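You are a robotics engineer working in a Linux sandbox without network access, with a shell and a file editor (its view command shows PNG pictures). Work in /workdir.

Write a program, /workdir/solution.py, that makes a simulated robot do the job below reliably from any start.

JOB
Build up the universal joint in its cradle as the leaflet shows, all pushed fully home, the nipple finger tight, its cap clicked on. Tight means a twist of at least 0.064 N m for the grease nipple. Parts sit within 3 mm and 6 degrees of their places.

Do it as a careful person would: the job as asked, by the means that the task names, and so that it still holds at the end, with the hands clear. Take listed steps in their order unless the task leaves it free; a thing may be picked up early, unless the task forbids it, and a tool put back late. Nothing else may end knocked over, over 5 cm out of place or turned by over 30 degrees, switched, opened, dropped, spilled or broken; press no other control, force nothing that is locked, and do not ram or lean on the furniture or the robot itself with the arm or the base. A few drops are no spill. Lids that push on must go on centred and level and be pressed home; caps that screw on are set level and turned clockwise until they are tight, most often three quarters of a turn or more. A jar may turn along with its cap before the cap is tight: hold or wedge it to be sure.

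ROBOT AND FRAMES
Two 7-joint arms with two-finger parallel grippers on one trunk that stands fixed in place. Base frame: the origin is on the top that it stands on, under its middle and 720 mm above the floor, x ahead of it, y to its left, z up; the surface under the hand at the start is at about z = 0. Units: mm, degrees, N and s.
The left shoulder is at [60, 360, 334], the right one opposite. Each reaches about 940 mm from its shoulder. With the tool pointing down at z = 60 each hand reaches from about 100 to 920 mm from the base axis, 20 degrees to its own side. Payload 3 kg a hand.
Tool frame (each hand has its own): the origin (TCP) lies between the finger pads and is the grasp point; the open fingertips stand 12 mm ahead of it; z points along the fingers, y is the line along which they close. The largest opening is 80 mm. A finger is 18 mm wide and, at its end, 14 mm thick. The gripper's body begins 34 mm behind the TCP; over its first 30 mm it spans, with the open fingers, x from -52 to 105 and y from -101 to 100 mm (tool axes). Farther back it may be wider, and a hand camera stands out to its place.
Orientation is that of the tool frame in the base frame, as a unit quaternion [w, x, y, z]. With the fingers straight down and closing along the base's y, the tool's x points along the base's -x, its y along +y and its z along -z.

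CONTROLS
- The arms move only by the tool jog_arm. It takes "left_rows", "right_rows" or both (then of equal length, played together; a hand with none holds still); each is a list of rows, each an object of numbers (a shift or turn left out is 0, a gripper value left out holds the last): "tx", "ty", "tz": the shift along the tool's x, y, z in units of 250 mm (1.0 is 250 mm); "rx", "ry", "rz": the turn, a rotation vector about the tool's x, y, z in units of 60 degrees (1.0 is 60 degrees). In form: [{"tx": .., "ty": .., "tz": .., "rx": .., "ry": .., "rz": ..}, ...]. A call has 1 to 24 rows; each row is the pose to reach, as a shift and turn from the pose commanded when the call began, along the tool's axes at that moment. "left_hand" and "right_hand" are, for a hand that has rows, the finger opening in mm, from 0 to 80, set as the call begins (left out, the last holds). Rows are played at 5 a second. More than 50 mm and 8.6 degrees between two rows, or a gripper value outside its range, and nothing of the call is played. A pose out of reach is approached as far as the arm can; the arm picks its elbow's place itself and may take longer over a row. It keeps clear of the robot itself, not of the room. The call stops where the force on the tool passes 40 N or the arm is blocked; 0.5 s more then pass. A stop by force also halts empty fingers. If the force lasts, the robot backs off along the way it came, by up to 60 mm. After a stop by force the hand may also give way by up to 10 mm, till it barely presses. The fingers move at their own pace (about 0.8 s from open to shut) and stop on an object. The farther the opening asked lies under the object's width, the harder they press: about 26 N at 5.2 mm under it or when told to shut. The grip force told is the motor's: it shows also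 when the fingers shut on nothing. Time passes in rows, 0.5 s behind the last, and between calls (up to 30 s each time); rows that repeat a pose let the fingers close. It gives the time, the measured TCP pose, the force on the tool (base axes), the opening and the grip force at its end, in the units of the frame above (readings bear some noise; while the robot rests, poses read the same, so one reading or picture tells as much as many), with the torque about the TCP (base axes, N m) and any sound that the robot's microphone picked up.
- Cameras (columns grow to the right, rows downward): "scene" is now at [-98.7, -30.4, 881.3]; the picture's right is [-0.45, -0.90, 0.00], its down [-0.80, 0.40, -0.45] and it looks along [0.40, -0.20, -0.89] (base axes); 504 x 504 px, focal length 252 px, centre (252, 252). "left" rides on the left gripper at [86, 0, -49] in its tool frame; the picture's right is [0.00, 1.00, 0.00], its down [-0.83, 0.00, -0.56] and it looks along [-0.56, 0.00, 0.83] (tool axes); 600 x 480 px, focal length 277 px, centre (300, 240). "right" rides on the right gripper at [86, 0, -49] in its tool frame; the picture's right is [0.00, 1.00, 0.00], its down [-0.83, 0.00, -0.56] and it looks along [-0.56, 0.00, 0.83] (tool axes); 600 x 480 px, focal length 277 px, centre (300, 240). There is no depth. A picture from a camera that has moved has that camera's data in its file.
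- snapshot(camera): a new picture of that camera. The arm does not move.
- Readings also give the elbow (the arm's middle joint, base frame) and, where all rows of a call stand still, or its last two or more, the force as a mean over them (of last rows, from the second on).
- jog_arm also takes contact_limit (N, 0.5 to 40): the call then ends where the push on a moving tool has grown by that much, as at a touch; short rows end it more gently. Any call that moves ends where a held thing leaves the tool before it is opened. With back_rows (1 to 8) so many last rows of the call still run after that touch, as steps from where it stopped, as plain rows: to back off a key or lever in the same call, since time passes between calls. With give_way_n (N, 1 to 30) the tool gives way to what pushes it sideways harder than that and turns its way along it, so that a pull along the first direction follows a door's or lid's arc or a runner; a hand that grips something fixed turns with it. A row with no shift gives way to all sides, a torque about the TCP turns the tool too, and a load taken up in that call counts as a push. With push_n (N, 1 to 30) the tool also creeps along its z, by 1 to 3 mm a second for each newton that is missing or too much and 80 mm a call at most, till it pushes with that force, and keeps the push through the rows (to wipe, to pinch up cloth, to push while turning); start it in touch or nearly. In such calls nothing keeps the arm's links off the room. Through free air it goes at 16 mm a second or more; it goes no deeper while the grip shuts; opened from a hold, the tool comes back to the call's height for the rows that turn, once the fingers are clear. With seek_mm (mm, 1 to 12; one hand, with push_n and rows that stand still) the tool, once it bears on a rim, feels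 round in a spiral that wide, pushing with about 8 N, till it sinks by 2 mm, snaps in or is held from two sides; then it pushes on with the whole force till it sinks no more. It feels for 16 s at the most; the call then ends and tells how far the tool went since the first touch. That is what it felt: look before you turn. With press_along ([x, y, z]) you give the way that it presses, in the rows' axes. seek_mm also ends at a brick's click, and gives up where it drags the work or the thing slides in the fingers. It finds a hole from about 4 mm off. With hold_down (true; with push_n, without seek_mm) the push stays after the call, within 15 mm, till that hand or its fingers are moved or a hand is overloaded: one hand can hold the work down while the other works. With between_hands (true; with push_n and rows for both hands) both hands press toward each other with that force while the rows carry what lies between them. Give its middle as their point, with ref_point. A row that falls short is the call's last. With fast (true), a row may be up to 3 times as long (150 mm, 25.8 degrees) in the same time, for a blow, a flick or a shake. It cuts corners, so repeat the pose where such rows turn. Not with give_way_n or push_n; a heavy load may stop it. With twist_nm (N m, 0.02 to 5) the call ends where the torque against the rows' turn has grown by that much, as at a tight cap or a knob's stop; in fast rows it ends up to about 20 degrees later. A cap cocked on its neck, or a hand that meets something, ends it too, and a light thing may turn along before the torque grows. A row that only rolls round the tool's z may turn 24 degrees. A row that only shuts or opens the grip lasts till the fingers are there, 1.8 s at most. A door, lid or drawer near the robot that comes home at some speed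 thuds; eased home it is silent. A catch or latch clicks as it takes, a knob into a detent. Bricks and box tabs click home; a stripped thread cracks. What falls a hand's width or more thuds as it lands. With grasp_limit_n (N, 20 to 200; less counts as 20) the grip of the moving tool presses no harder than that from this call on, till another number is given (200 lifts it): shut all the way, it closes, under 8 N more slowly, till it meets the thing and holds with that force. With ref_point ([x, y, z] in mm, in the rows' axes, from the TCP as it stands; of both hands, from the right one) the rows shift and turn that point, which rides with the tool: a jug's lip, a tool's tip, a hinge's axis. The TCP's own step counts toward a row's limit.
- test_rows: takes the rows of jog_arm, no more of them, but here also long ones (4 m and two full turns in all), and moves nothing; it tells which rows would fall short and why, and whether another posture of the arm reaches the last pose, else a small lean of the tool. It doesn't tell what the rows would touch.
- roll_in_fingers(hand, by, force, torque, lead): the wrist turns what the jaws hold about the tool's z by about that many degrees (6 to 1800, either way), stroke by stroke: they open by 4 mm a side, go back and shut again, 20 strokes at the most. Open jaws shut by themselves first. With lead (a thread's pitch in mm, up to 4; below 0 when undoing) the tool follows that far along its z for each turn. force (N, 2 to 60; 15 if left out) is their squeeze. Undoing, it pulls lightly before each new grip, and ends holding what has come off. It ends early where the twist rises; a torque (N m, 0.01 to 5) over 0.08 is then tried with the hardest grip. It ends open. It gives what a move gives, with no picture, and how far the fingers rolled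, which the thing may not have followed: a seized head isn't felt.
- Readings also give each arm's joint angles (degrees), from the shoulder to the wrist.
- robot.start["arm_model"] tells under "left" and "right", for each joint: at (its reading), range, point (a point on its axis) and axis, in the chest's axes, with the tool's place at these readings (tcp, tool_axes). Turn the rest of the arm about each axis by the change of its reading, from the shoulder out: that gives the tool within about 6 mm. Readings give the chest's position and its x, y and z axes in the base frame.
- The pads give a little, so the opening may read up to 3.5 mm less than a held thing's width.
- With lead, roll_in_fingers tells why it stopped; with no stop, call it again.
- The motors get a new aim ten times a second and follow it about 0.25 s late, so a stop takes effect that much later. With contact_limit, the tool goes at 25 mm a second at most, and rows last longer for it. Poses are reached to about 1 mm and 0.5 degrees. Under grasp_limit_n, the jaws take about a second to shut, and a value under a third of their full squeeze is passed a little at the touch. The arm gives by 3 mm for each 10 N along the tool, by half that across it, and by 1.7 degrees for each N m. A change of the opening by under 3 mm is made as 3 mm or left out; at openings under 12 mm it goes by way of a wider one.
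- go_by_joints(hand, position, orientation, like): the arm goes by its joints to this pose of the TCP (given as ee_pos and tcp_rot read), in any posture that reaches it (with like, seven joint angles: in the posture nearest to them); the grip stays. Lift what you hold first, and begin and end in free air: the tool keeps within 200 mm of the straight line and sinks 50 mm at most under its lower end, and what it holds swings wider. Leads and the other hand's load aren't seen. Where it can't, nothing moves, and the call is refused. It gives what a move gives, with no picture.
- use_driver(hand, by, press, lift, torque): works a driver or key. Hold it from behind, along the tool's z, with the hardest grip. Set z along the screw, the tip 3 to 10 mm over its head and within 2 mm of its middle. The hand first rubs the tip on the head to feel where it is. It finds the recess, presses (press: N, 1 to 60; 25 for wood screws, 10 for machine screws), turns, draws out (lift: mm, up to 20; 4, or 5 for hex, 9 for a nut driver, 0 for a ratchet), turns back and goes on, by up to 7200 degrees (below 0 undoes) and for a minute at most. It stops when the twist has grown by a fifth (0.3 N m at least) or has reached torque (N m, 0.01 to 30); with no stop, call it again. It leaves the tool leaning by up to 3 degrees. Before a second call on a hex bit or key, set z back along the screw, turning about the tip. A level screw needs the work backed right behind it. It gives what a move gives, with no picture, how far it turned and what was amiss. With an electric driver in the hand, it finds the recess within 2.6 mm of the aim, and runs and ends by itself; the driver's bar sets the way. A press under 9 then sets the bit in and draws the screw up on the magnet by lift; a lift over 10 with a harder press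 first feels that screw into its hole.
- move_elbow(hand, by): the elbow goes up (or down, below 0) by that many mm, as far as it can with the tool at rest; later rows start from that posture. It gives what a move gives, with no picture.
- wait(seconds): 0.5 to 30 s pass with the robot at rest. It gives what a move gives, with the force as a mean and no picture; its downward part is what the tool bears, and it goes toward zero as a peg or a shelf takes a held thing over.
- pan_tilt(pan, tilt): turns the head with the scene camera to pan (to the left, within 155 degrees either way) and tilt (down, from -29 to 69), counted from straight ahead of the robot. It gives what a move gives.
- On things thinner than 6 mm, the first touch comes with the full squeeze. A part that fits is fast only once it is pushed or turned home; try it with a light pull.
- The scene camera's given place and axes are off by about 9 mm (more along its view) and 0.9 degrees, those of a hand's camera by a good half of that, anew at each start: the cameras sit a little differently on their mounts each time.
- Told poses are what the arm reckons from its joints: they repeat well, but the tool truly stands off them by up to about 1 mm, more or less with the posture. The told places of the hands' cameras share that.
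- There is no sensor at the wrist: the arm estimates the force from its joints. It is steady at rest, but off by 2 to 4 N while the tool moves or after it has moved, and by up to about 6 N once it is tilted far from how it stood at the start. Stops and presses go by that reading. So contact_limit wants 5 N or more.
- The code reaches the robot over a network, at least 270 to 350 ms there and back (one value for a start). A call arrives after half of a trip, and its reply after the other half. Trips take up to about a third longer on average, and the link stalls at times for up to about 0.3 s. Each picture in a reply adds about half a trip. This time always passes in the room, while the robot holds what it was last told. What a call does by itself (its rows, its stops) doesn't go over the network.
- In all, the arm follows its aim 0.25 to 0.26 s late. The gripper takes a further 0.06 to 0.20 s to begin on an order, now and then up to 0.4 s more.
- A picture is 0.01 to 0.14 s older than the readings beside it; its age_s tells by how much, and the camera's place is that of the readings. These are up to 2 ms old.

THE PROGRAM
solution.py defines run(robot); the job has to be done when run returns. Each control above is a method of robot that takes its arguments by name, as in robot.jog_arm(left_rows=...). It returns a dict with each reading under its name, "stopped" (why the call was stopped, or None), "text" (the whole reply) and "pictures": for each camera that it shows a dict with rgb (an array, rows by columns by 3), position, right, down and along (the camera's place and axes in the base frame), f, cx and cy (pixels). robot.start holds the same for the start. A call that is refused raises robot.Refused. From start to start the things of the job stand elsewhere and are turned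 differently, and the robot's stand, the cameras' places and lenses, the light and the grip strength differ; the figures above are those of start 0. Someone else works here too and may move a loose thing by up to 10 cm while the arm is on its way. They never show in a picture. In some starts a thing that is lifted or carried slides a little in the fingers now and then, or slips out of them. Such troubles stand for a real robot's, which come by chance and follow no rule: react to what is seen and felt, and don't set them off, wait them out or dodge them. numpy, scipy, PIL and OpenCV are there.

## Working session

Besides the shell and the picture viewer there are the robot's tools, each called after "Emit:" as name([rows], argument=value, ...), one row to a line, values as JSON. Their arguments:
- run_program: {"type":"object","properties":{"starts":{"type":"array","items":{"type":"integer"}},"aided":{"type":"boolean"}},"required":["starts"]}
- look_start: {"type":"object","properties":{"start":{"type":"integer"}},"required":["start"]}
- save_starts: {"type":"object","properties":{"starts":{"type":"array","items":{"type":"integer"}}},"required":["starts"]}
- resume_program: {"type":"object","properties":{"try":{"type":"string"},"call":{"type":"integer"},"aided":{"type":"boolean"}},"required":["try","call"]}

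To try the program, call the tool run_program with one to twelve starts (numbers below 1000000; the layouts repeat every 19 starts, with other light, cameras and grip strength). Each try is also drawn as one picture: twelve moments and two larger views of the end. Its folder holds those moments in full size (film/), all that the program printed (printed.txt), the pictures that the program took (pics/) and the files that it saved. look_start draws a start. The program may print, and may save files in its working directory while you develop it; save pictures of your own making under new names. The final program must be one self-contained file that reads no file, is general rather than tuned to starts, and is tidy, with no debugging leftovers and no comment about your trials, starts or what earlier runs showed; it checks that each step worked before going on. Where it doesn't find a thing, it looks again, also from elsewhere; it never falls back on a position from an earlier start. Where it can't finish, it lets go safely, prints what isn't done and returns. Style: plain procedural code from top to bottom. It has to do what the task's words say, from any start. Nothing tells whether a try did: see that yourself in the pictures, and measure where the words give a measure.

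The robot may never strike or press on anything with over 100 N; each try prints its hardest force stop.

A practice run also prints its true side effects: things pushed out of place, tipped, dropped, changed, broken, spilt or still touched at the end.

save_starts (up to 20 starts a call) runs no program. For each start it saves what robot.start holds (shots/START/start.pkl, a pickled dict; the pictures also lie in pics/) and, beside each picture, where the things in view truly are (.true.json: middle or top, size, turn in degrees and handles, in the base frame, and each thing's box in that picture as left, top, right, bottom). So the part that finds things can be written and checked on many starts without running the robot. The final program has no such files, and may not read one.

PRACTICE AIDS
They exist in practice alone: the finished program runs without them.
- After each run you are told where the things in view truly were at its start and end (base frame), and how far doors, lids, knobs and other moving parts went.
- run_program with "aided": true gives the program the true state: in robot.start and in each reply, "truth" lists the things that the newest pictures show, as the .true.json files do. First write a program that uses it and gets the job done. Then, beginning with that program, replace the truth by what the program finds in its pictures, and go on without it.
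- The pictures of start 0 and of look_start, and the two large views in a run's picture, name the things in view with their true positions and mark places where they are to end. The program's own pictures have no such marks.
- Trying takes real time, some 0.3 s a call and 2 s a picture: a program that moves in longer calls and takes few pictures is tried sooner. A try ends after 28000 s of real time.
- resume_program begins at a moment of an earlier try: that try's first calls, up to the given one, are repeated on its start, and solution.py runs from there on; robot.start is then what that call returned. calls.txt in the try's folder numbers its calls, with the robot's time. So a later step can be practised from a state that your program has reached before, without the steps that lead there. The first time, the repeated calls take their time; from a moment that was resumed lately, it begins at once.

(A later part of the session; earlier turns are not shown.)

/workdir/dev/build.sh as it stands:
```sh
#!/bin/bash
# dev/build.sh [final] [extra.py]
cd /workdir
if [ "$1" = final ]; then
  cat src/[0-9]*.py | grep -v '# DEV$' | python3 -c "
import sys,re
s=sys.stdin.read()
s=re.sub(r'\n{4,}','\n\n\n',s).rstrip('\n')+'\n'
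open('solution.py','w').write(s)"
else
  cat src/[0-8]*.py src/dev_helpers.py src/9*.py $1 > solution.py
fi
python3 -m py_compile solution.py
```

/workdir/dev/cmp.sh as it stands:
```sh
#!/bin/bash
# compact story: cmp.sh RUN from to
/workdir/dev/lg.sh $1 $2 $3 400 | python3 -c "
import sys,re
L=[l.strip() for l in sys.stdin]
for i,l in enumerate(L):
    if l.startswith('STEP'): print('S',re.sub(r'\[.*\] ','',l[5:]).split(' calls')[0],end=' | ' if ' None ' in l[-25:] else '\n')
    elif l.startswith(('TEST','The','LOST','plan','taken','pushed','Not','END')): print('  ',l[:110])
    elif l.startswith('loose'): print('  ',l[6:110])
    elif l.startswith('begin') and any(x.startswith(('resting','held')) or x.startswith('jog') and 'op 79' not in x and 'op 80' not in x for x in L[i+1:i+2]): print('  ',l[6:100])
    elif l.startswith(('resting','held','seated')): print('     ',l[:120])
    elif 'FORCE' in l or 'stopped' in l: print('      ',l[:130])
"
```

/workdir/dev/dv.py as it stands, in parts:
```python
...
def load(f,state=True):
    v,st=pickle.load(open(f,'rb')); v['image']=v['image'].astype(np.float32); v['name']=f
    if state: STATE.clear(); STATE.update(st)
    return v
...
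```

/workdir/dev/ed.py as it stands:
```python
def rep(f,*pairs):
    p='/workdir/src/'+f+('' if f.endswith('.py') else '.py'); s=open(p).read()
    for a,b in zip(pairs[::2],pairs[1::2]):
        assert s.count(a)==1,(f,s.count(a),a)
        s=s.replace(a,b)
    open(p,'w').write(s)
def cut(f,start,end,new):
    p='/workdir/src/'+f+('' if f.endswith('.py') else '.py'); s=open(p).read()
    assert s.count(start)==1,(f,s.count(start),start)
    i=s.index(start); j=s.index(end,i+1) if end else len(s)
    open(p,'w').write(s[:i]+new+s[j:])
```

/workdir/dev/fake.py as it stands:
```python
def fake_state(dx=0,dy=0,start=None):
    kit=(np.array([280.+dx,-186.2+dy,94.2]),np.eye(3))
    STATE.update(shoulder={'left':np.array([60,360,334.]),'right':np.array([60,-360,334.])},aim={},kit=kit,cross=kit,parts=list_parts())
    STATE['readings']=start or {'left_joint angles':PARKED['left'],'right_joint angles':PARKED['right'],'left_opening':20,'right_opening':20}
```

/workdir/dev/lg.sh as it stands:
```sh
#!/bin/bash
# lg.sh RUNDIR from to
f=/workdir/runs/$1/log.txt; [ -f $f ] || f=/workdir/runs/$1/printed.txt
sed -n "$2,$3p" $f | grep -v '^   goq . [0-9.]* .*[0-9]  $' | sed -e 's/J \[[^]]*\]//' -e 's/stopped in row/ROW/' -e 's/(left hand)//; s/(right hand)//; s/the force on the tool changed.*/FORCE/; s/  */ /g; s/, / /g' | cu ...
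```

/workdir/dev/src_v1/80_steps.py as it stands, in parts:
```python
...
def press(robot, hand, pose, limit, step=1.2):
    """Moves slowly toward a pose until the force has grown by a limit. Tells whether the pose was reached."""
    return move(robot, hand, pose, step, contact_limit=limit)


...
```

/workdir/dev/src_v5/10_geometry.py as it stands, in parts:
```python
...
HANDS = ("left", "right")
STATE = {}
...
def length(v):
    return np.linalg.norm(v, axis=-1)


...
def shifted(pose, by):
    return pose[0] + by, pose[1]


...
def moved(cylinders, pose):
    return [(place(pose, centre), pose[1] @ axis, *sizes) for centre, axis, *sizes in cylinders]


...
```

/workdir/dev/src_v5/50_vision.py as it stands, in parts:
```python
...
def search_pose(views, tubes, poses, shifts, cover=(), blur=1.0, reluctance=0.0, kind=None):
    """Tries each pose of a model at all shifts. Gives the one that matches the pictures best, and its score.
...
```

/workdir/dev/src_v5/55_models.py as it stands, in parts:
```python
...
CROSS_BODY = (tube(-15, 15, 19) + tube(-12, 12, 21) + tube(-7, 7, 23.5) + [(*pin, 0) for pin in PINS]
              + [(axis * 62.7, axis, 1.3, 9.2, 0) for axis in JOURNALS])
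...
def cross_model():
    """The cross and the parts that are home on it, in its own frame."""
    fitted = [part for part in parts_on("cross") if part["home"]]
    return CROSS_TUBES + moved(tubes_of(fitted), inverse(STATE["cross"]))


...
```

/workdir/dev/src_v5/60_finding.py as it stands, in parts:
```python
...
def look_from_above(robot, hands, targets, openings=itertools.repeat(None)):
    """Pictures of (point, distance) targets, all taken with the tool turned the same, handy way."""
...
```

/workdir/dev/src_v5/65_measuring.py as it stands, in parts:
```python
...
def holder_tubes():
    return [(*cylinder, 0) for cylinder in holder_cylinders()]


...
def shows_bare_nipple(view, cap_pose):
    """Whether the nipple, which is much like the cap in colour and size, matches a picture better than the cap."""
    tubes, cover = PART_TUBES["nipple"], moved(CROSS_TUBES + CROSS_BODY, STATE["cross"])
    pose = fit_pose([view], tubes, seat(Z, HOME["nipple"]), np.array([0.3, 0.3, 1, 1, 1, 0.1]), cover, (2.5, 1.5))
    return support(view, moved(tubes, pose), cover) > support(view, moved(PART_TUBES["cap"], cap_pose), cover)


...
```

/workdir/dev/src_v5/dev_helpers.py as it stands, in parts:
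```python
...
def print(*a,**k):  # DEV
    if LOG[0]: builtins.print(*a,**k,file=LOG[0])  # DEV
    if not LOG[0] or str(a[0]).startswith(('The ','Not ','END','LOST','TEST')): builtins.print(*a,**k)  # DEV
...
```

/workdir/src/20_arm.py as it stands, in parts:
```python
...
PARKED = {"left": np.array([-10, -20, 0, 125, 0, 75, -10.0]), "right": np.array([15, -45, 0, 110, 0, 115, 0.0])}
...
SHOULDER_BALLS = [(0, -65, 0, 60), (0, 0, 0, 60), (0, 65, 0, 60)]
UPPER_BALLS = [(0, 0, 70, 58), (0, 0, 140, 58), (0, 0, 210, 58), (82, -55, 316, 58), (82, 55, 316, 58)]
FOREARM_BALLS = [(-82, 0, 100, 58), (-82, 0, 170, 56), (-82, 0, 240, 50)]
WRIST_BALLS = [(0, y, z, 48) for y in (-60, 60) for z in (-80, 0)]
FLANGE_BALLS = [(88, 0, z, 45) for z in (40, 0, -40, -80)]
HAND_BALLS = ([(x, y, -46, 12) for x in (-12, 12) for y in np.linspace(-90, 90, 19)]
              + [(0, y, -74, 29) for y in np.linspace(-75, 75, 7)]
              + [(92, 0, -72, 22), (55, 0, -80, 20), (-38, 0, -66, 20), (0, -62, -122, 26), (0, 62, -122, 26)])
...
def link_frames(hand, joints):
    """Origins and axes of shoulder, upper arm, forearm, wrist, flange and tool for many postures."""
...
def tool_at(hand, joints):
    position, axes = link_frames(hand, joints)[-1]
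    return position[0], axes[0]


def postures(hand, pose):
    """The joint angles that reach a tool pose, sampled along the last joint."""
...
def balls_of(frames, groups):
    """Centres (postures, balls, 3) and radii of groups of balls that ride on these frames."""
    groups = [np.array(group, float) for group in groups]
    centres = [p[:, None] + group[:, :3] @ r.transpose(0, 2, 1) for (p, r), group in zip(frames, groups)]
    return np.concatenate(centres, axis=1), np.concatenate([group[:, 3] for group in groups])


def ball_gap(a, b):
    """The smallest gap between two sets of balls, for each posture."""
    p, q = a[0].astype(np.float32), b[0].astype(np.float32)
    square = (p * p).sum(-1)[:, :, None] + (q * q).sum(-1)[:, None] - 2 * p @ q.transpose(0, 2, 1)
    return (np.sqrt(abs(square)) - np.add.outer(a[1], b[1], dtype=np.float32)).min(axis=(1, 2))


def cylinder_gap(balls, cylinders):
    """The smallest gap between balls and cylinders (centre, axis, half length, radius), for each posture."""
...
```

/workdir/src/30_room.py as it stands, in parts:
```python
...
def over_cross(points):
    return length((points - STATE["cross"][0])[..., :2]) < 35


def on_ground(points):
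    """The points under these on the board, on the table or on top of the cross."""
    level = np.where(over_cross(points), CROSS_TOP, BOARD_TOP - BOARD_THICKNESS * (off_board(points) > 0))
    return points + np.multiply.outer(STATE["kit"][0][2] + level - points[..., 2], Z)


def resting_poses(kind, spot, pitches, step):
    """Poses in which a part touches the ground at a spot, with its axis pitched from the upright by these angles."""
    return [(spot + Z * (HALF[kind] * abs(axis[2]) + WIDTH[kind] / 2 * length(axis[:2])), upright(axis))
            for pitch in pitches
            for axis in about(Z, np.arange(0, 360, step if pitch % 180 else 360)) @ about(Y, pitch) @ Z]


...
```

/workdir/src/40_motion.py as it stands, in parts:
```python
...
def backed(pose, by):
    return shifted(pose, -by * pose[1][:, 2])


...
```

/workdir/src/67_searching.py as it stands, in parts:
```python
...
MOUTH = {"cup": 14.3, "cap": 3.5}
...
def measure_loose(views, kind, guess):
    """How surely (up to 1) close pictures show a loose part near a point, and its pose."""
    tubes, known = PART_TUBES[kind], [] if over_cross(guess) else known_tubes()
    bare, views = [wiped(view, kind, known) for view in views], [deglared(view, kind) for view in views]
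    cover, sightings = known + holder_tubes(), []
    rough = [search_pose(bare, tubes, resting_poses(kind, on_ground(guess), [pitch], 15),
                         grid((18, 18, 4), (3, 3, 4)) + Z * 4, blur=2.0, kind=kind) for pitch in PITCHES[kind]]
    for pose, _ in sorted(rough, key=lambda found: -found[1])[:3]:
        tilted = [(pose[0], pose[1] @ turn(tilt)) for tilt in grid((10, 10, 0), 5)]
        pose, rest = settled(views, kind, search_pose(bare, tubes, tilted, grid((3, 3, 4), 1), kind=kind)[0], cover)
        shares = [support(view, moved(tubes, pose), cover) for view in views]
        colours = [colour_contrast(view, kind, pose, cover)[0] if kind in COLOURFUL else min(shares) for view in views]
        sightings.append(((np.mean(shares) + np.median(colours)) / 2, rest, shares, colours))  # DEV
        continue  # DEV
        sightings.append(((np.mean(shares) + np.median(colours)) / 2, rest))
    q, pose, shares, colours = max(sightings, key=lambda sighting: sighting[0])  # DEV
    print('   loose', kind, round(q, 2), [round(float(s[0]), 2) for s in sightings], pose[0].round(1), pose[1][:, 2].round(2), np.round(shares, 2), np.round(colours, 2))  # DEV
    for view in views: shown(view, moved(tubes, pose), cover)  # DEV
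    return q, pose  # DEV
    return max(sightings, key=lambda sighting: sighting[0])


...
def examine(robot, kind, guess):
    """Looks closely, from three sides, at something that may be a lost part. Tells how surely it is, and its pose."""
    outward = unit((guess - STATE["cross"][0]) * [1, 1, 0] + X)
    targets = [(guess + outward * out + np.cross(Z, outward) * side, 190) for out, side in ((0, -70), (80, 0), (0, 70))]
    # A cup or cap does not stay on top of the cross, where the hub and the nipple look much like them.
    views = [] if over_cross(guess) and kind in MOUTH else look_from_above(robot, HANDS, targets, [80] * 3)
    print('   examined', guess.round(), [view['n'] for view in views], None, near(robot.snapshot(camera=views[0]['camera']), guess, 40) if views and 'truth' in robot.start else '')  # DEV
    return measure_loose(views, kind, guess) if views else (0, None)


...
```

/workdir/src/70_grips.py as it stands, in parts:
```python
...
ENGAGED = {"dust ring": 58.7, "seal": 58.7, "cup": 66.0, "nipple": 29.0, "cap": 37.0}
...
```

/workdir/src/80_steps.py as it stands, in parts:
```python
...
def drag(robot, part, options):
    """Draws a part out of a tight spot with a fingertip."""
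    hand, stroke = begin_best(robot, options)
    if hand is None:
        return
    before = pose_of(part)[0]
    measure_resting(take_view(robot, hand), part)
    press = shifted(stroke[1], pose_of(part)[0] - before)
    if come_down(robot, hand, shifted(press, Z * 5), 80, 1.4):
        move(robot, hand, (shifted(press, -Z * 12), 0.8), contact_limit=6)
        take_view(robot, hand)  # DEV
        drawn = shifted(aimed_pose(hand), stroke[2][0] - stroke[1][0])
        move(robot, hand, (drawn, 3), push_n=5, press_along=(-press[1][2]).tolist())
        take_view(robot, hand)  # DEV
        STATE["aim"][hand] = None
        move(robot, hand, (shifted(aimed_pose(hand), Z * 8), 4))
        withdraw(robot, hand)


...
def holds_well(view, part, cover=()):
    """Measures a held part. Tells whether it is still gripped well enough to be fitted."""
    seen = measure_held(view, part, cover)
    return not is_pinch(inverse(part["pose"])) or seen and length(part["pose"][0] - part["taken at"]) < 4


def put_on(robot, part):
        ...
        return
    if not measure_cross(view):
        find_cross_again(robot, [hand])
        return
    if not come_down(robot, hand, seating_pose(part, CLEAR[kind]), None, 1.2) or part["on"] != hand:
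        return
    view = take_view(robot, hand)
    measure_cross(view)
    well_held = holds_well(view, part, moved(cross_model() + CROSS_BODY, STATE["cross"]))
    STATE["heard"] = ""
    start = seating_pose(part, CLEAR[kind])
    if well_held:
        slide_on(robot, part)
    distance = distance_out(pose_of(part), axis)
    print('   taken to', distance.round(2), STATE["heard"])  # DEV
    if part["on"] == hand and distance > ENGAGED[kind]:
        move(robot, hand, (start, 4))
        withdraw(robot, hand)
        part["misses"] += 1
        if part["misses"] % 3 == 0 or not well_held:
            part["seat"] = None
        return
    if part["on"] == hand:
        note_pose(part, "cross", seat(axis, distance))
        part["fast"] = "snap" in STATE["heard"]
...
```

```bash
cd /workdir; n=$(grep -n "^STEP cap" runs/038_start30/log.txt | head -1 | cut -d: -f1); dev/lg.sh 038_start30 $n $((n+70)) 220
```

```text
STEP cap [0. 0. 1.] None None 910.6 calls 403
 begin left merit 0.96 at [ 251.6 -175.7 299.8] z [ 0.28 -0.48 -0.83] x [ 0.41 -0.72 0.56]
 kit [ 282.32 -238.27 94.84] [-0.04 0.03 -0.07] []
 begin left merit 0.91 at [ 251.9 -292.8 123. ] z [-0.48 -0.28 -0.83] x [-0.72 -0.41 0.56]
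 jog l 942.8 [252.1 -293.2 123.6] e [0.2 -0.4 0.6 0.3] F [0.7 0.5 4.0] op 79.7 0.0 
 jog l 945.6 [310.8 -380.8 122.9] e [-0.6 0.1 -0.1 0.3] F [1.7 1.7 1.3] op 80.0 0.1 
 jog l 948.4 [390.5 -310.6 123.1] e [-0.3 -0.4 0.1 0.3] F [1.9 0.3 2.0] op 80.0 0.0 
 examined [ 268. -326. 26.] [91 92 93] None [('dust cap' [266.0 -324.0 22.0] -54.0 0)]
 loose cap 0.9 [0.9 0.9 0.78] [ 266. -324.6 22.8] [0. 0. 1.] [0.8 0.85 0.9 ] [0.95 0.93 0.97]
STEP cap [0. 0. 1.] None kit 948.4 calls 417
 plan [0. 0. 1.] 7 -0.04 -0.04
 begin right merit -0.05 at [ 269. -329.8 32.6] z [-0.32 0.56 -0.77] x [-0.38 0.66 0.64]
 resting v94 cap [ 266.63 -323.34 22.81] [ 0.64 1.22 -0.03] [0. 0. 1.] support 0.67 contrast 0.87
 jog r 972.7 [269.6 -328.6 32.1] e [-0.0 -0.1 -0.4 0.2] F [-2.1 2.3 0.6] op 26.6 0.1 
 jog r 974.5 [269.7 -328.7 32.2] e [0.1 -0.2 -0.3 0.1] F [-2.0 2.4 0.8] op 13.1 24.2 
 jog r 976.6 [286.9 -359.2 95.0] e [-0.4 -0.1 0.3 0.2] F [-1.5 3.0 -0.3] op 13.1 24.0 
STEP cap [0. 0. 1.] [0. 0. 1.] right 976.6 calls 429
 begin right merit 0.71 at [ 285.9 -233.6 149.2] z [-0.56 -0.31 -0.77] x [-0.67 -0.37 0.64]
 held v95 cap [0.06 0.03 0.37] [-0.1 -0.1 -0.1] 0.84
 cross v95 [ 279.85 -235.97 93.85] [ 0.04 0.01 -0.96] 0.88
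 jog r 985.2 [285.6 -233.1 150.3] e [0.1 -0.3 -0.2 0.2] F [-1.8 1.2 2.9] op 13.1 24.4 
 cross v96 [ 279.91 -236.12 93.94] [ 0.02 -0.01 -1.01] 0.82
 held v96 cap [ 3.45 -0.05 3.31] [-0. 1.1 -0. ] SLID 0.71
 jog r 992.8 [290.4 -230.0 136.4] e [0.9 0.7 4.3 0.3] F [-2.0 -0.2 16.6] op 13.1 23.8 
 taken to 32.33 
 jog r 996.9 [322.1 -212.2 179.1] e [-0.3 -0.0 0.4 0.2] F [-3.4 0.1 -0.6] op 24.0 0.2 
 cross v97 [ 279.79 -236.3 94.09] [ 0.01 0.03 -0.98] 0.86
 seated v97 cap [0. 0. 1.] 34.49 tilt 0.3 support 0.22 contrast 0.75
STEP cap [0. 0. 1.] [0. 0. 1.] None 996.9 calls 438
 begin right merit 0.97 at [ 339. -198.6 303. ] z [-0.48 -0.28 -0.83] x [-0.72 -0.41 0.56]
 kit [ 279.62 -237.19 94.89] [-0.04 0.04 -0.13] []
 begin right merit 0.98 at [ 332.1 -202.4 193. ] z [-0.48 -0.28 -0.83] x [-0.72 -0.41 0.56]
 jog r 1016.0 [332.1 -202.4 193.3] e [-0.0 -0.0 0.3 0.2] F [-1.6 0.6 1.9] op 80.0 0.0 
 cross v99 [ 279.55 -236.04 93.88] [ 0.01 0.01 -1. ] 0.84
 seated v99 cap [0. 0. 1.] 33.27 tilt 0.2 support 0.23 contrast 0.77
 examined [ 278. -236. 122.] [] None 
 begin right merit 0.97 at [ 346.9 -232.7 214.8] z [-0.56 0. -0.83] x [-0.83 0. 0.56]
 jog r 1022.2 [346.5 -232.6 215.1] e [-0.4 0.1 0.3 0.1] F [-0.7 -0.2 -0.1] op 80.0 0.1 
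 spotted v100 [(-0.09 [431.0 -490.0 8.0]) (-0.1 [431.0 -490.0 8.0]) (-0.23 [393.0 -489.0 8.0]) (-0.24 [245.0 -475.0 23.0])]
 begin right merit 0.97 at [ 368.7 -234.3 214.8] z [-0.56 0. -0.83] x [-0.83 0. 0.56]
 jog r 1030.0 [368.6 -234.6 214.7] e [-0.1 -0.3 -0.1 0.1] F [-1.0 2.7 -0.3] op 80.0 0.0 
 spotted v101 [(-0.03 [431.0 -490.0 8.0]) (-0.06 [431.0 -490.0 8.0]) (-0.17 [385.0 -385.0 23.0]) (-0.18 [243.0 -489.0 8.0])]
 begin right merit 0.96 at [369.1 -64.3 214.7] z [-0.56 0. -0.83] x [-0.83 0. 0.56]
 jog r 1037.6 [369.0 -64.4 214.1] e [-0.1 -0.1 -0.6 0.1] F [-2.9 1.0 1.4] op 80.0 0.1 
 spotted v102 [(-0.26 [177.0 -341.0 23.0]) (-0.28 [331.0 -341.0 23.0]) (-0.28 [181.0 -209.0 23.0]) (-0.3 [319.0 -269.0 23.0])]
 begin right merit 0.98 at [ 368.3 -404.3 214.9] z [-0.56 0. -0.83] x [-0.83 0. 0.56]
 jog r 1047.1 [368.0 -404.2 214.9] e [-0.3 0.1 -0.0 0.2] F [-1.5 1.5 2.7] op 80.0 0.1 
 spotted v103 [(-0.24 [431.0 -488.0 8.0]) (-0.25 [306.0 -133.0 23.0]) (-0.26 [247.0 -483.0 23.0]) (-0.27 [315.0 -237.0 23.0])]
 begin right merit 0.85 at [ 260.7 -498.1 183.9] z [-0.68 0.39 -0.62] x [-0.53 0.31 0.79]
 jog r 1054.2 [260.3 -498.5 183.8] e [-0.4 -0.4 -0.1 0.2] F [-2.6 2.6 3.5] op 80.0 0.0 
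```

```bash
cd /workdir; python3 dev/show.py 038:30 3 420 95 96 97 99 zoom; cp m1.png m2.png; python3 dev/show.py 038:30 3 420 95 96 97 99 zoom bare; python3 -c "
from PIL import Image
a,b=Image.open('m1.png'),Image.open('m2.png'); c=Image.new('RGB',(a.width,a.height*2)); c.paste(a,(0,0)); c.paste(b,(0,a.height)); c.save('m1.png')"; cat dev/show.py | head -30
```

```text
# show.py run cols size n1 n2 ... [full] [gam=] : views of a run with what was fitted
import sys,pickle,numpy as np,cv2,glob
a=sys.argv[1].split(':'); run=glob.glob('/workdir/runs/%03d_start%s'%(int(a[0]),a[1] if len(a)>1 else '*'))[0]; cols=int(sys.argv[2]); size=int(sys.argv[3])
marks={}
try:
    with open(run+'/marks.pkl','rb') as f:
        while True:
            n,u=pickle.load(f); marks.setdefault(n,[]).append(u)
except (EOFError,FileNotFoundError): pass
full=False; gam=.75; ims=[]; bare=False; last=False
for a in sys.argv[4:]:
    if a=='full': full=True; continue
    if a=='zoom': full=False; continue
    if a=='bare': bare=True; continue
    if a=='last': last=True; continue
    if a.startswith('gam='): gam=float(a[4:]); continue
    for n in (range(int(a.split('-')[0]),int(a.split('-')[1])+1) if '-' in a else [int(a)]):
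        v,_=pickle.load(open(f'{run}/v{n:03d}.pkl','rb')); im=(255*(v['image'][:,:,::-1]/255.)**gam).astype(np.uint8)
        U=marks.get(n,[]); box=np.array([0,0,im.shape[1],im.shape[0]],float)
        if U and not full:
            A=np.vstack(U[-1:] if last else U); c=(A.min(0)+A.max(0))/2; r=max((A.max(0)-A.min(0)).max()/2*1.15,30); box=np.r_[c-r,c+r]
        sc=size/(box[2]-box[0]); M=np.array([[sc,0,-box[0]*sc],[0,sc,-box[1]*sc]])
        im=cv2.warpAffine(im,M,(size,round((box[3]-box[1])*sc)),flags=cv2.INTER_CUBIC if sc>.8 else cv2.INTER_AREA)
        for u,col in zip([] if bare else U,((0,255,0),(255,0,255),(255,255,0),(0,128,255))*3):
            for x,y in (u-box[:2])*sc: cv2.circle(im,(int(x*8),int(y*8)),6,col,-1,cv2.LINE_AA,3)
        cv2.putText(im,str(n),(3,14),0,.5,(0,255,255),1); ims.append(im)
H=max(i.shape[0] for i in ims);W=max(i.shape[1] for i in ims); M=np.zeros(((len(ims)+cols-1)//cols*H,cols*W,3),np.uint8)
for k,i in enumerate(ims): M[k//cols*H:k//cols*H+i.shape[0],k%cols*W:k%cols*W+i.shape[1]]=i
cv2.imwrite('/workdir/m1.png',M)
```

View /workdir/m1.png

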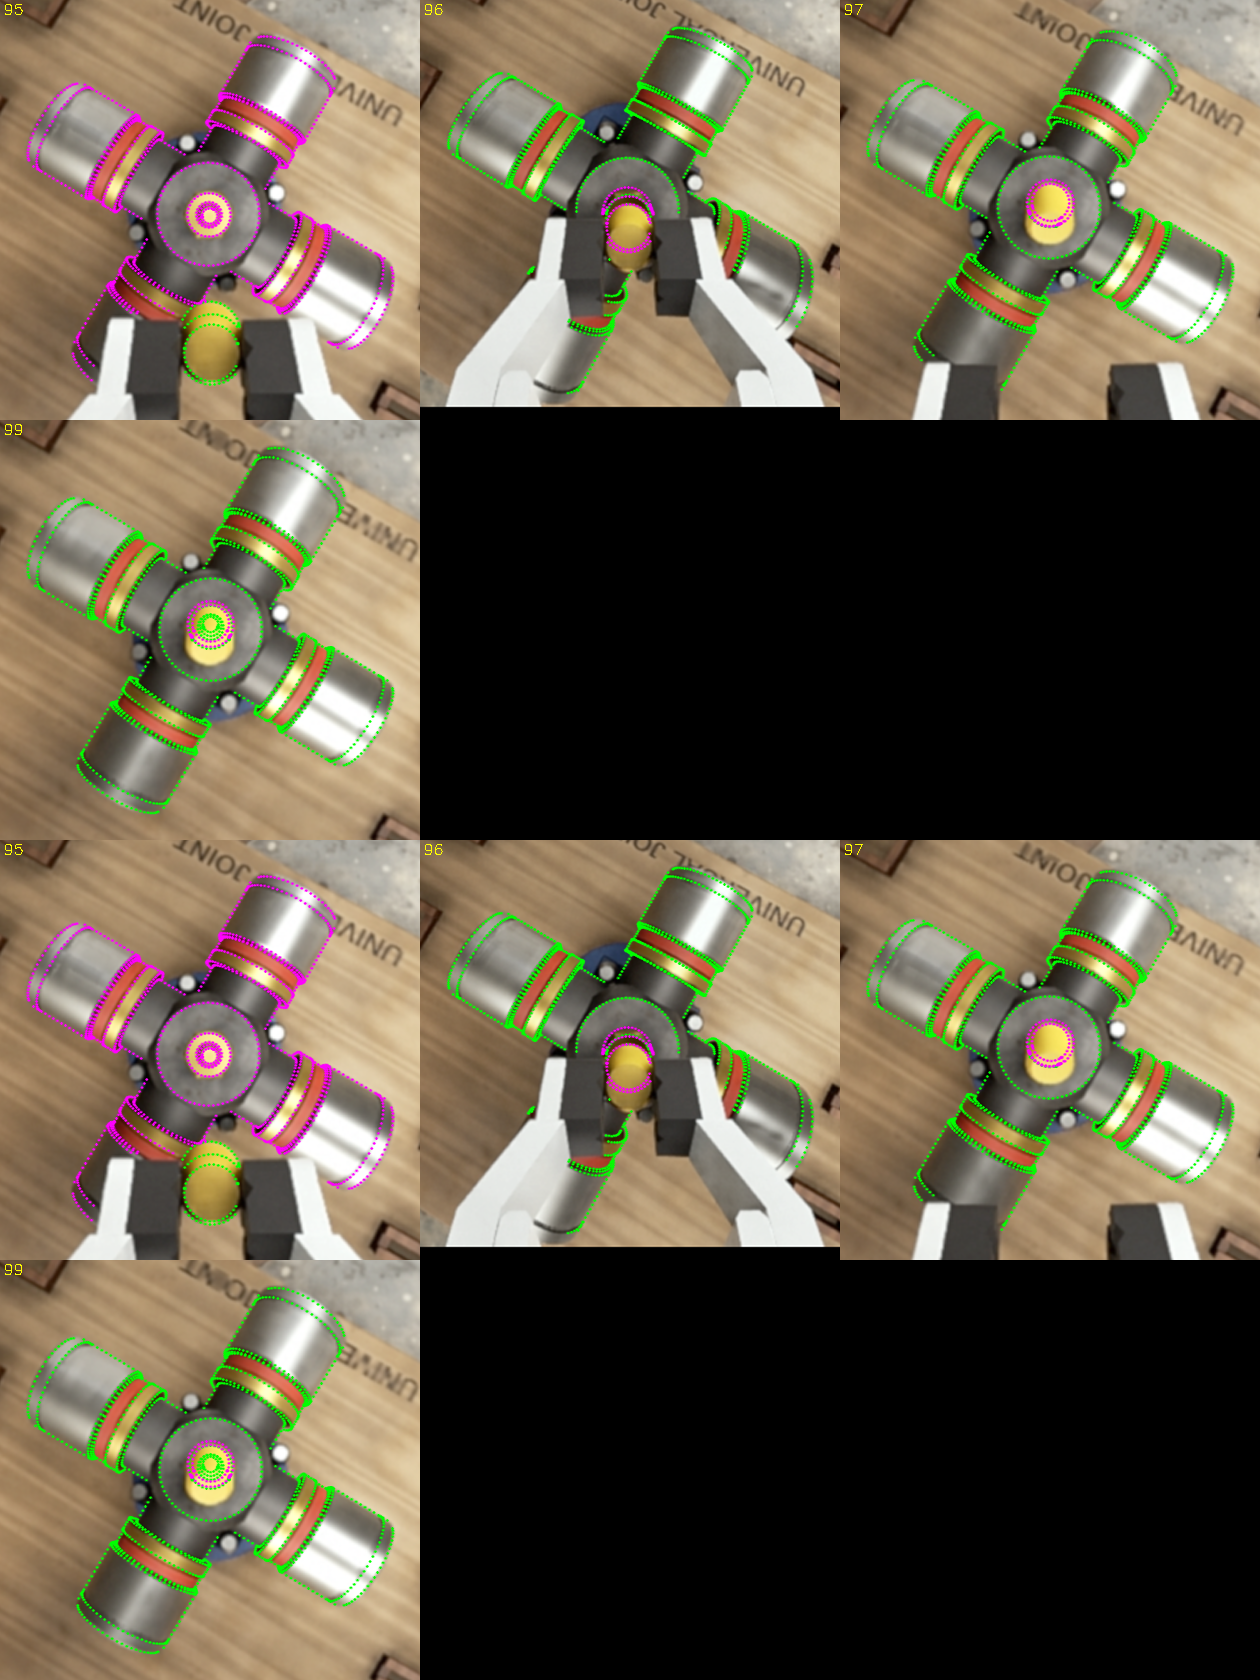

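```bash
cd /workdir; grep -a "SLID" runs/0[2-3][0-9]_start*/log.txt | cut -c1-150 | tail -30; echo; for f in runs/0[2-3][0-9]_start*/log.txt; do awk -v f=$f '/^STEP/{k=$2} k=="cap" && /taken to|pushed to/{print f, $0}' $f; done | cut -c1-110 | awk '{print $2,$3,$4,$5}' | sort | uniq -c | awk '{printf "%s; ", $0} END{print ""}' | tr -s ' '
```

```text
runs/026_start19/log.txt:   held v27 seal [ 1.73 -0.07  3.99] [-0.  -5.4 -0. ] SLID 0.53
runs/026_start19/log.txt:   held v41 seal [-2.78 -0.15  6.61] [-0.  -4.9 -0. ] SLID 0.53
runs/026_start19/log.txt:   held v55 seal [ 2.06 -0.05  4.18] [ 0.  -4.5  0. ] SLID 0.34
runs/026_start19/log.txt:   held v83 seal [-2.06  0.07  6.01] [ 0.  -2.5  0. ] SLID 0.58
runs/026_start19/log.txt:   held v97 seal [-0.93 -0.09  5.26] [-0.  -2.9 -0. ] SLID 0.58
runs/033_start19/log.txt:   held v33 cup [ 0.52 -0.25  3.78] [ 0.2 20.   0.2] SLID 0.84
runs/033_start30/log.txt:   held v51 cup [ 3.26 -0.18 -1.84] [-0.1  0.5 -0.1] SLID 0.95
runs/033_start30/log.txt:   held v61 cup [-0.01 -0.24  0.62] [ 0.  10.1 -0.1] SLID 0.64
runs/035_start20/log.txt:   held v15 dust ring [-2.03 -0.    1.32] [-0.3 -0.7  0.4] SLID 0.62
runs/035_start30/log.txt:   held v87 cup [-2.27 -0.02  2.15] [-0.1 -0.3 -0.4] SLID 0.94
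runs/035_start30/log.txt:   held v114 cup [-3.75  0.07  3.54] [-0.   0.9  0. ] SLID 0.79
runs/038_start1053/log.txt:   held v74 cup [-0.46  0.11  4.45] [ 0.  -0.6 -0.3] SLID 0.76
runs/038_start2000/log.txt:   held v60 cup [-2.36 -0.    1.78] [-0.1  0.9  0.2] SLID 0.79
runs/038_start2000/log.txt:   held v70 cup [-1.65  0.06  0.99] [-0.  -0.1 -0.1] SLID 0.88
runs/038_start2001/log.txt:   held v64 cup [-2.58 -0.03  2.61] [-0.   0.2  0. ] SLID 0.95
runs/038_start2001/log.txt:   held v68 cup [-1.91 -0.01  2.21] [ 0.  -0.2 -0. ] SLID 0.92
runs/038_start2001/log.txt:   held v95 cap [1.53 0.14 4.11] [-0.   1.4 -0. ] SLID 0.77
runs/038_start23/log.txt:   held v64 cup [-1.46 -0.04  1.04] [-0.  -0.2 -0.3] SLID 0.69
runs/038_start29/log.txt:   held v69 cup [-1.1   0.04  2.66] [-0.   0.9  0. ] SLID 0.73
runs/038_start30/log.txt:   held v72 cup [-2.38 -0.02  1.26] [-0.  -0.8 -0.3] SLID 0.96
runs/038_start30/log.txt:   held v96 cap [ 3.45 -0.05  3.31] [-0.   1.1 -0. ] SLID 0.71
runs/038_start35/log.txt:   held v63 dust ring [0.25 0.03 2.89] [-0.   1.7 -0. ] SLID 0.88
runs/038_start35/log.txt:   held v99 cup [-0.87 -0.1   2.18] [-0.   6.3 -0.1] SLID 0.77

 1 pushed to 28.62 [0.7; 1 pushed to 28.85 [-1.4; 1 pushed to 34.15 [-4.3; 1 pushed to 34.23 [-3.2; 1 pushed to 34.42 [-2.4; 1 pushed to 34.45 [0.; 1 pushed to 34.5 [-1.5; 1 pushed to 34.59 [-1.8; 1 pushed to 34.74 [-2.9; 1 pushed to 34.83 [-2.2; 1 pushed to 34.83 [-2.6; 1 pushed to 34.87 [-1.7; 1 pushed to 34.88 [-0.8; 1 pushed to 34.89 [-0.5; 1 pushed to 34.93 [-2.; 1 pushed to 34.95 [-0.9; 1 pushed to 34.99 [-0.6; 1 pushed to 35.0 [-1.7; 1 pushed to 35.06 [-0.5; 1 pushed to 35.19 [-0.5; 1 pushed to 35.28 [-1.6; 1 pushed to 35.43 [-1.6; 1 taken to 32.09 ; 1 taken to 32.33 ; 1 taken to 32.85 snap; 1 taken to 32.94 snap; 1 taken to 32.96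 snap; 1 taken to 33.01 snap; 1 taken to 33.27 snap; 1 taken to 33.3 snap; 1 taken to 33.46 snap; 1 taken to 33.71 snap; 1 taken to 33.81 snap; 1 taken to 33.87 snap; 
```

```bash
cd /workdir; grep -an "40 N\|has slipped\|refused" runs/038_start{35,2000,2001,29,26,33,21,23,2002,1053}/log.txt | cut -c1-260; echo; n=$(grep -an "passed its limit" runs/038_start35/log.txt | head -1 | cut -d: -f1); dev/lg.sh 038_start35 $((n-14)) $((n+12)) 220
```

```text
runs/038_start35/log.txt:151:The dust ring has slipped out of the fingers.
runs/038_start2001/log.txt:473:The nipple has slipped out of the fingers.
runs/038_start29/log.txt:200:The seal has slipped out of the fingers.
runs/038_start23/log.txt:409:   refused [ 25.  -7. -23. 167.  96.  -7.  68.] it found no way there; nothing moved

 jog l 266.3 [338.3 -12.7 123.1] e [-0.1 -0.1 -0.4 0.1] F [0.0 -1.5 0.1] op 79.4 0.1 
 jog l 269.1 [257.6 -82.2 123.4] e [-0.2 -0.3 -0.1 0.0] F [0.7 -0.7 1.3] op 79.4 0.1 
 examined [298. -46. 21.] [32 33 34] None [('dust ring' [297.0 -46.0 23.0] 156.0 162)]
 loose dust ring 0.81 [0.81 0.81 0.81] [297. -46.3 22.4] [-0.29 -0.01 0.96] [0.79 0.69 0.77] [0.88 0.85 0.87]
STEP dust ring [-0. -1. -0.] [-0. -1. -0.] kit 269.1 calls 135
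 plan None 24 -1.17 0.33
 drag 0.68
 begin left merit 0.68 at [260.1 -31.2 49.8] z [-0.36 -0.33 -0.88] x [-0.23 -0.88 0.42]
 resting v35 dust ring [296.89 -47.15 22.25] [-0.13 -0.86 -0.17] [-0.29 -0. 0.96] support 0.75 contrast 0.86
 jog l 295.7 [260.5 -32.6 54.8] e [0.5 -0.5 0.1 0.2] F [-0.4 -0.9 0.4] op 79.4 0.1 
 jog l 298.7 [259.5 -32.3 50.2] e [-0.5 -0.2 12.5 0.4] F [-1.0 0.1 0.4] op 79.4 0.1 ROW 11 : FORCE
 jog l 302.6 [260.0 -61.8 44.6] e [0.5 15.5 -5.6 0.3] F [0.5 0.7 0.3] op 79.4 0.1 ROW 13 : the force on the tool passed its limit 
 jog l 304.5 [260.2 -61.3 52.5] e [0.2 0.5 -0.1 0.2] F [0.3 0.4 -0.7] op 79.4 0.1 
 jog l 306.5 [281.7 -42.3 104.9] e [0.7 -0.2 -0.3 0.2] F [0.0 0.5 -1.1] op 79.4 0.0 
STEP dust ring [-0. -1. -0.] [-0. -1. -0.] None 306.5 calls 147
 begin left merit 0.95 at [ 308.7 -131.2 306.8] z [-0.28 -0.48 -0.83] x [-0.41 -0.72 0.56]
 kit [ 279.21 -187.52 94.59] [-0.07 0.07 -0.17] [0.85]
 begin left merit 0.93 at [411.6 -29.9 128.3] z [-0.48 -0.28 -0.83] x [-0.72 -0.41 0.56]
 jog l 322.8 [411.2 -30.4 128.4] e [-0.4 -0.5 0.1 0.3] F [0.3 -0.2 -0.6] op 79.4 0.1 
 jog l 325.7 [352.9 59.0 128.1] e [0.0 0.3 -0.2 0.2] F [-1.1 -2.4 0.2] op 79.4 0.1 
 jog l 328.5 [272.5 -11.1 128.8] e [-0.3 0.1 0.5 0.1] F [0.0 -0.4 -1.2] op 79.4 0.0 
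 examined [296. -49. 26.] [39 40 41] None [('dust ring' [305.0 -73.0 22.0] 127.0 163)]
```

```bash
cd /workdir; for f in runs/038_start*/log.txt runs/035*/log.txt; do grep -a "held v\|^STEP\|taken to" $f | awk -v f=${f:5:13} '/^STEP/{p=""} /held v/{ if ($0~/SLID/) print f, (p==""?"FIRST":"SECOND"), $0, "| before:", p; p=$0 }' | sed 's/  */ /g' | cut -c1-200; done; dev/cmp.sh 038_start35 151 420 | cut -c1-170
```

```text
038_start1053 FIRST held v74 cup [-0.46 0.11 4.45] [ 0. -0.6 -0.3] SLID 0.76 | before: 
038_start2000 FIRST held v60 cup [-2.36 -0. 1.78] [-0.1 0.9 0.2] SLID 0.79 | before: 
038_start2000 FIRST held v70 cup [-1.65 0.06 0.99] [-0. -0.1 -0.1] SLID 0.88 | before: 
038_start2001 FIRST held v64 cup [-2.58 -0.03 2.61] [-0. 0.2 0. ] SLID 0.95 | before: 
038_start2001 FIRST held v68 cup [-1.91 -0.01 2.21] [ 0. -0.2 -0. ] SLID 0.92 | before: 
038_start2001 SECOND held v95 cap [1.53 0.14 4.11] [-0. 1.4 -0. ] SLID 0.77 | before: held v94 cap [0.12 0.02 0.46] [-0. -0.4 -0. ] 0.81
038_start23/l FIRST held v64 cup [-1.46 -0.04 1.04] [-0. -0.2 -0.3] SLID 0.69 | before: 
038_start29/l FIRST held v69 cup [-1.1 0.04 2.66] [-0. 0.9 0. ] SLID 0.73 | before: 
038_start30/l FIRST held v72 cup [-2.38 -0.02 1.26] [-0. -0.8 -0.3] SLID 0.96 | before: 
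038_start30/l SECOND held v96 cap [ 3.45 -0.05 3.31] [-0. 1.1 -0. ] SLID 0.71 | before: held v95 cap [0.06 0.03 0.37] [-0.1 -0.1 -0.1] 0.84
038_start35/l FIRST held v63 dust ring [0.25 0.03 2.89] [-0. 1.7 -0. ] SLID 0.88 | before: 
038_start35/l FIRST held v99 cup [-0.87 -0.1 2.18] [-0. 6.3 -0.1] SLID 0.77 | before: 
035_start20/l FIRST held v15 dust ring [-2.03 -0. 1.32] [-0.3 -0.7 0.4] SLID 0.62 | before: 
035_start30/l FIRST held v87 cup [-2.27 -0.02 2.15] [-0.1 -0.3 -0.4] SLID 0.94 | before: 
035_start30/l FIRST held v114 cup [-3.75 0.07 3.54] [-0. 0.9 0. ] SLID 0.79 | before: 
   The dust ring has slipped out of the fingers.
S dust ring None 219.1 |    dust ring 0.61 [0.56 0.61 0.53] [298.3 -46. 20.8] [0.32 0.27 0.91] [0.6 0.54 0.56] [0.65 0.62 0.72]
   dust ring 0.81 [0.81 0.81 0.81] [297. -46.3 22.4] [-0.29 -0.01 0.96] [0.79 0.69 0.77] [0.88 0.85 0.87]
S dust ring kit 269.1
   plan None 24 -1.17 0.33
   left merit 0.68 at [260.1 -31.2 49.8] z [-0.36 -0.33 -0.88] x [-0.23 -0.88 0.42]
      resting v35 dust ring [296.89 -47.15 22.25] [-0.13 -0.86 -0.17] [-0.29 -0. 0.96] support 0.75 contrast 0.86
       jog l 298.7 [259.5 -32.3 50.2] e [-0.5 -0.2 12.5 0.4] F [-1.0 0.1 0.4] op 79.4 0.1 ROW 11 : FORCE
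S dust ring None 306.5 |    dust ring 0.78 [0.57 0.78 0.5] [303.8 -73.8 23.1] [-0.14 -0.24 0.96] [0.57 0.75 0.83] [0.87 0.83 0.85]
S dust ring kit 328.5
   plan None 48 -0.64 0.86
   left merit 0.93 at [ 339.3 -102. 40.6] z [ 0. -0.1 -0.99] x [ 0.5 0.86 -0.09]
      resting v42 dust ring [304.26 -73.23 23. ] [ 0.48 0.53 -0.06] [-0.15 -0.23 0.96] support 0.61 contrast 0.80
       jog l 364.4 [340.0 -101.4 36.3] e [0.2 0.1 7.7 0.4] F [0.8 0.7 0.8] op 79.4 0.1 ROW 17 : FORCE
S dust ring None 373.0 |    dust ring 0.43 [0.36 0.35 0.43] [326.1 -89. 35.7] [-0.88 -0.35 0.33] [0.54 0.41 0.45] [0.34 0.4 0.56]
   dust ring 0.84 [0.83 0.84 0.74] [338. -94.1 18.2] [0. 0. 1.] [0.81 0.82 0.83] [0.89 0.85 0.85]
S dust ring kit 484.4
   plan None 105 0.5 0.5
   left merit 0.50 at [338.2 -93.5 28.5] z [ 0. 0. -1.] x [ 0.26 0.97 -0. ]
      resting v56 dust ring [337.9 -93.8 18.01] [-0.15 0.29 -0.24] [-0. -0.01 1. ] support 0.75 contrast 0.76
       jog l 522.6 [338.1 -93.8 27.7] e [0.0 -0.5 3.4 0.1] F [0.8 0.2 -0.2] op 48.5 0.0 ROW 11 : FORCE
S dust ring None left 526.6
   left merit 0.27 at [ 280.3 -185.5 126.9] z [ 0. -0. -1.] x [ 0.5 0.87 -0. ]
      held v57 dust ring [-0.16 -0.08 0.69] [-0. -0.2 -0. ] 0.6
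S dust ring None None 542.5 |    dust ring 0.87 [0.87 0.87 0.81] [ 280.7 -186. 114.4] [0. 0. 1.] [0.82 0.8 0.84] [0.93 0.91 0.97]
S dust ring None kit 575.0 |    plan [-0. -1. -0.] 70 0.62 0.62
   right merit 0.62 at [ 284. -180.3 126.2] z [-0.45 -0.78 -0.42] x [-0.21 -0.37 0.91]
      resting v62 dust ring [ 281.27 -185.78 114.16] [ 0.55 0.17 -0.22] [-0.01 -0.01 1. ] support 0.74 contrast 0.94
S dust ring right 607.1
   right merit 0.52 at [ 284.6 -270.6 99.3] z [-0.64 0.42 -0.64] x [-0.3 -0.91 -0.3 ]
      held v63 dust ring [0.25 0.03 2.89] [-0. 1.7 -0. ] SLID 0.88
      held v64 dust ring [-0.21 0.01 0.05] [0. 0.2 0. ] 0.8
   taken to 54.23
      seated v65 dust ring [-0. -1. -0.] 54.19 tilt 0.6 support 0.87 contrast 0.67
S dust ring cross 630.4
       jog l 654.9 [278.7 -231.1 97.8] e [0.1 -1.9 0.2 0.3] F [1.0 -1.4 -0.9] op 26.4 0.1 ROW 19 : FORCE
   pushed to 33.13 [ 1. -1.4 -0.9]
      seated v67 dust ring [-0. -1. -0.] 32.42 tilt 0.6 support 0.76 contrast 0.35
      seated v68 dust ring [-1. -0. -0.] 32.96 tilt 0.3 support 0.87 contrast 0.45
      seated v68 dust ring [-0. -1. -0.] 33.01 tilt 0.5 support 0.79 contrast 0.62
      seated v68 dust ring [1. 0. 0.] 33.16 tilt 0.3 support 0.88 contrast 0.63
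      seated v68 dust ring [0. 1. 0.] 33.56 tilt 0.1 support 0.95 contrast 0.33
S seal None kit 661.2 |    plan [-1. -0. -0.] 24 1.15 1.15
   left merit 1.14 at [379.1 20.9 40. ] z [-0. -0. -1.] x [ 0. 1. -0.]
      resting v69 seal [378.3 42.07 32.93] [-0.82 -0.42 -0.01] [ 1. -0.01 -0.01] support 0.91 contrast 0.79
S seal left 678.0
   left merit 0.92 at [ 208.1 -163.8 102.3] z [ 0. 0. -1.] x [-0.02 -1. -0. ]
      held v70 seal 1 [ 0.52 -0. 0.35] 1.0 [0.32 0.16]
      held v71 seal 1 [ 0.04 -0. 0.02] 0.88 [0.33 0.18]
   taken to 57.09
      seated v72 seal [-1. -0. -0.] 57.45 tilt 0.4 support 0.93 contrast 1.00
S seal cross 701.6
   pushed to 38.83 [-5.1 2.3 0.9]
      seated v74 seal [-1. -0. -0.] 37.85 tilt 0.4 support 0.98 contrast 0.42
S seal None kit 718.6 |    plan [0. 1. 0.] 24 1.1 1.1
   left merit 1.10 at [206.1 21.5 40.2] z [-0. -0. -1.] x [ 0. 1. -0.]
      resting v75 seal [204.58 42.01 33.14] [-1.62 -1.04 -0.05] [ 1. -0.01 -0.01] support 0.86 contrast 0.78
S seal left 735.5
   left merit 0.98 at [ 302.8 -116. 100.9] z [-0. 0. -1.] x [-1. 0.02 0. ]
      held v76 seal 1 [ 0.26 -0. 0.18] 1.0 [0.31 0.16]
      held v77 seal 1 [ 0.07 -0. 0.04] 1.0 [0.32 0.17]
   taken to 57.0
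      seated v78 seal [0. 1. 0.] 57.06 tilt 0.4 support 0.84 contrast 0.89
S seal cross 759.6
       jog l 774.5 [280.5 -135.4 97.8] e [0.3 2.4 0.5 0.2] F [0.7 1.6 -0.3] op 26.4 0.1 ROW 18 : FORCE
   pushed to 39.07 [ 0.7 1.6 -0.3]
      seated v80 seal [0. 1. 0.] 38.56 tilt 0.3 support 0.81 contrast 0.82
S seal None kit 776.8 |    plan [1. 0. 0.] 24 1.21 1.21
```

```bash
cd /workdir; python3 - <<'EOF'
exec(open('/workdir/dev/ed.py').read())
rep('80_steps','''    well_held = holds_well(view, part, moved(cross_model() + CROSS_BODY, STATE["cross"]))
''','''    # The cap cannot be told from the nipple right behind it, so it is not measured again here.
    well_held = kind == "cap" or holds_well(view, part, moved(cross_model() + CROSS_BODY, STATE["cross"]))
''','''    if part["on"] == hand and distance > ENGAGED[kind]:
''','''    unsnapped = kind == "cap" and "snap" not in STATE["heard"] and part["misses"] % 3 < 2
    if part["on"] == hand and (distance > ENGAGED[kind] or unsnapped):
''','''push_n=5, press_along=(-press[1][2]).tolist())''','''push_n=5, press_along=(-press[1][2]).tolist(), contact_limit=15)''')
rep('67_searching','''    cover, sightings = known + holder_tubes(), []
    rough = [search_pose(bare, tubes, resting_poses(kind, on_ground(guess), [pitch], 15),
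''','''    cover, sightings = known + holder_tubes(), []
    ground = on_ground(guess) + Z * 10 * (kind == "cap" and over_cross(guess))
    rough = [search_pose(bare, tubes, resting_poses(kind, ground, [pitch], 15),
''','''    # A cup or cap does not stay on top of the cross, where the hub and the nipple look much like them.
    views = [] if over_cross(guess) and kind in MOUTH else look_from_above(robot, HANDS, targets, [80] * 3)
''','''    # On top of the cross, the hub looks much like a cup and the nipple much like the cap.
    views = [] if over_cross(guess) and kind == "cup" else look_from_above(robot, HANDS, targets, [80] * 3)
''','''    return measure_loose(views, kind, guess) if views else (0, None)
''','''    quality, pose = measure_loose(views, kind, guess) if views else (0, None)
    if views and kind == "cap" and over_cross(pose[0]) and sum(shows_bare_nipple(view, pose) for view in views) > 1:
        return 0, None
    return quality, pose
''')
EOF
dev/build.sh
cat > dev/t.py <<'EOF'
exec(open('/workdir/dev/dv.py').read())
load('/workdir/runs/038_start1048/v121.pkl')
names=['shoulder','upper','fore','wrist','flange','hand']
links = [SHOULDER_BALLS, UPPER_BALLS, FOREARM_BALLS, WRIST_BALLS, FLANGE_BALLS, HAND_BALLS]
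for q0 in ([67,50,7,83,22,58,-122],[40,60,43,83,-16,57,-102],[-132,-55,-149,84,-2,55,-109]):
    q=np.array(q0,float); start=tool_at('left',q); grasp=backed(start,-60)
    for name,pose in (('start',start),('grasp',grasp),('lift',shifted(grasp,Z*20))):
        f=postures('left',pose); q=f[length(f-q).argmin()]; fr=link_frames('left',q); ot=link_frames('right',PARKED['right'])
        x,y,z=STATE['shoulder']['right']; out=[]
        for i in range(2,6):
            b=balls_of(fr[i:i+1],links[i:i+1])
            out+=[(float(cylinder_gap(b,[c])[0]),names[i],n) for n,c in (('neck',((x,y,z-100),Z,100,55)),('base',((x,y,z-260),Z,74,78)),('mast',((-60,0,450),Z,450,60)))]
            out+=[(float(ball_gap(b,balls_of(ot[j:j+1],links[j:j+1]))[0]),names[i],names[j]) for j in range(3)]
        builtins.print(name,q.round(),'wrist',fr[3][0][0].round(),[(round(g),a,b) for g,a,b in sorted(out)[:4]])
EOF
python3 dev/t.py; grep -n "test_rows" runs/038_start1048/calls.txt | awk -F: '$1>495 && $1<530' | cut -c1-150; cat dev/embed.py
```

```text
start [  66.   50.    8.   83.   21.   58. -122.] wrist [ 256. -241.  275.] [(51, 'hand', 'base'), (64, 'wrist', 'shoulder'), (70, 'wrist', 'neck'), (74, 'hand', 'neck')]
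grasp [  67.   55.    9.   83.   21.   52. -122.] wrist [ 230. -241.  220.] [(27, 'hand', 'base'), (49, 'wrist', 'neck'), (50, 'wrist', 'shoulder'), (59, 'flange', 'base')]
lift [  68.   53.    8.   84.   22.   54. -122.] wrist [ 230. -241.  240.] [(27, 'hand', 'base'), (46, 'wrist', 'shoulder'), (49, 'wrist', 'neck'), (54, 'hand', 'neck')]
start [  39.   60.   44.   83.  -17.   57. -102.] wrist [ 284. -231.  269.] [(54, 'hand', 'base'), (77, 'hand', 'neck'), (91, 'wrist', 'shoulder'), (93, 'flange', 'base')]
grasp [  43.   64.   40.   83.  -17.   52. -102.] wrist [ 259. -231.  214.] [(30, 'hand', 'base'), (63, 'flange', 'base'), (63, 'hand', 'neck'), (84, 'wrist', 'neck')]
lift [  43.   62.   41.   84.  -16.   53. -102.] wrist [ 259. -231.  234.] [(30, 'hand', 'base'), (56, 'hand', 'neck'), (63, 'flange', 'base'), (79, 'wrist', 'shoulder')]
start [-132.  -55. -149.   84.   -2.   55. -109.] wrist [ 276. -230.  265.] [(57, 'hand', 'base'), (80, 'hand', 'neck'), (84, 'wrist', 'shoulder'), (94, 'flange', 'base')]
grasp [-129.  -60. -151.   84.   -2.   50. -109.] wrist [ 250. -230.  211.] [(33, 'hand', 'base'), (66, 'flange', 'base'), (70, 'hand', 'neck'), (74, 'wrist', 'neck')]
lift [-129.  -57. -151.   85.   -1.   51. -109.] wrist [ 250. -230.  231.] [(33, 'hand', 'base'), (61, 'hand', 'neck'), (66, 'flange', 'base'), (73, 'wrist', 'shoulder')]
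501:501 1186.0 s test_rows
518:518 1215.9 s test_rows
522:522 1221.1 s test_rows
# embed.py file.pkl : prints code that restores STATE from a kept view
import sys,pickle,base64,zlib
v,st=pickle.load(open(sys.argv[1],'rb'))
st={k:x for k,x in st.items() if k!='readings'}
print("import base64,zlib\ndef restore(robot):\n    STATE.update(pickle.loads(zlib.decompress(base64.b64decode(%r)))); STATE['readings']=robot.start"%base64.b64encode(zlib.compress(pickle.dumps(st))).decode())
```

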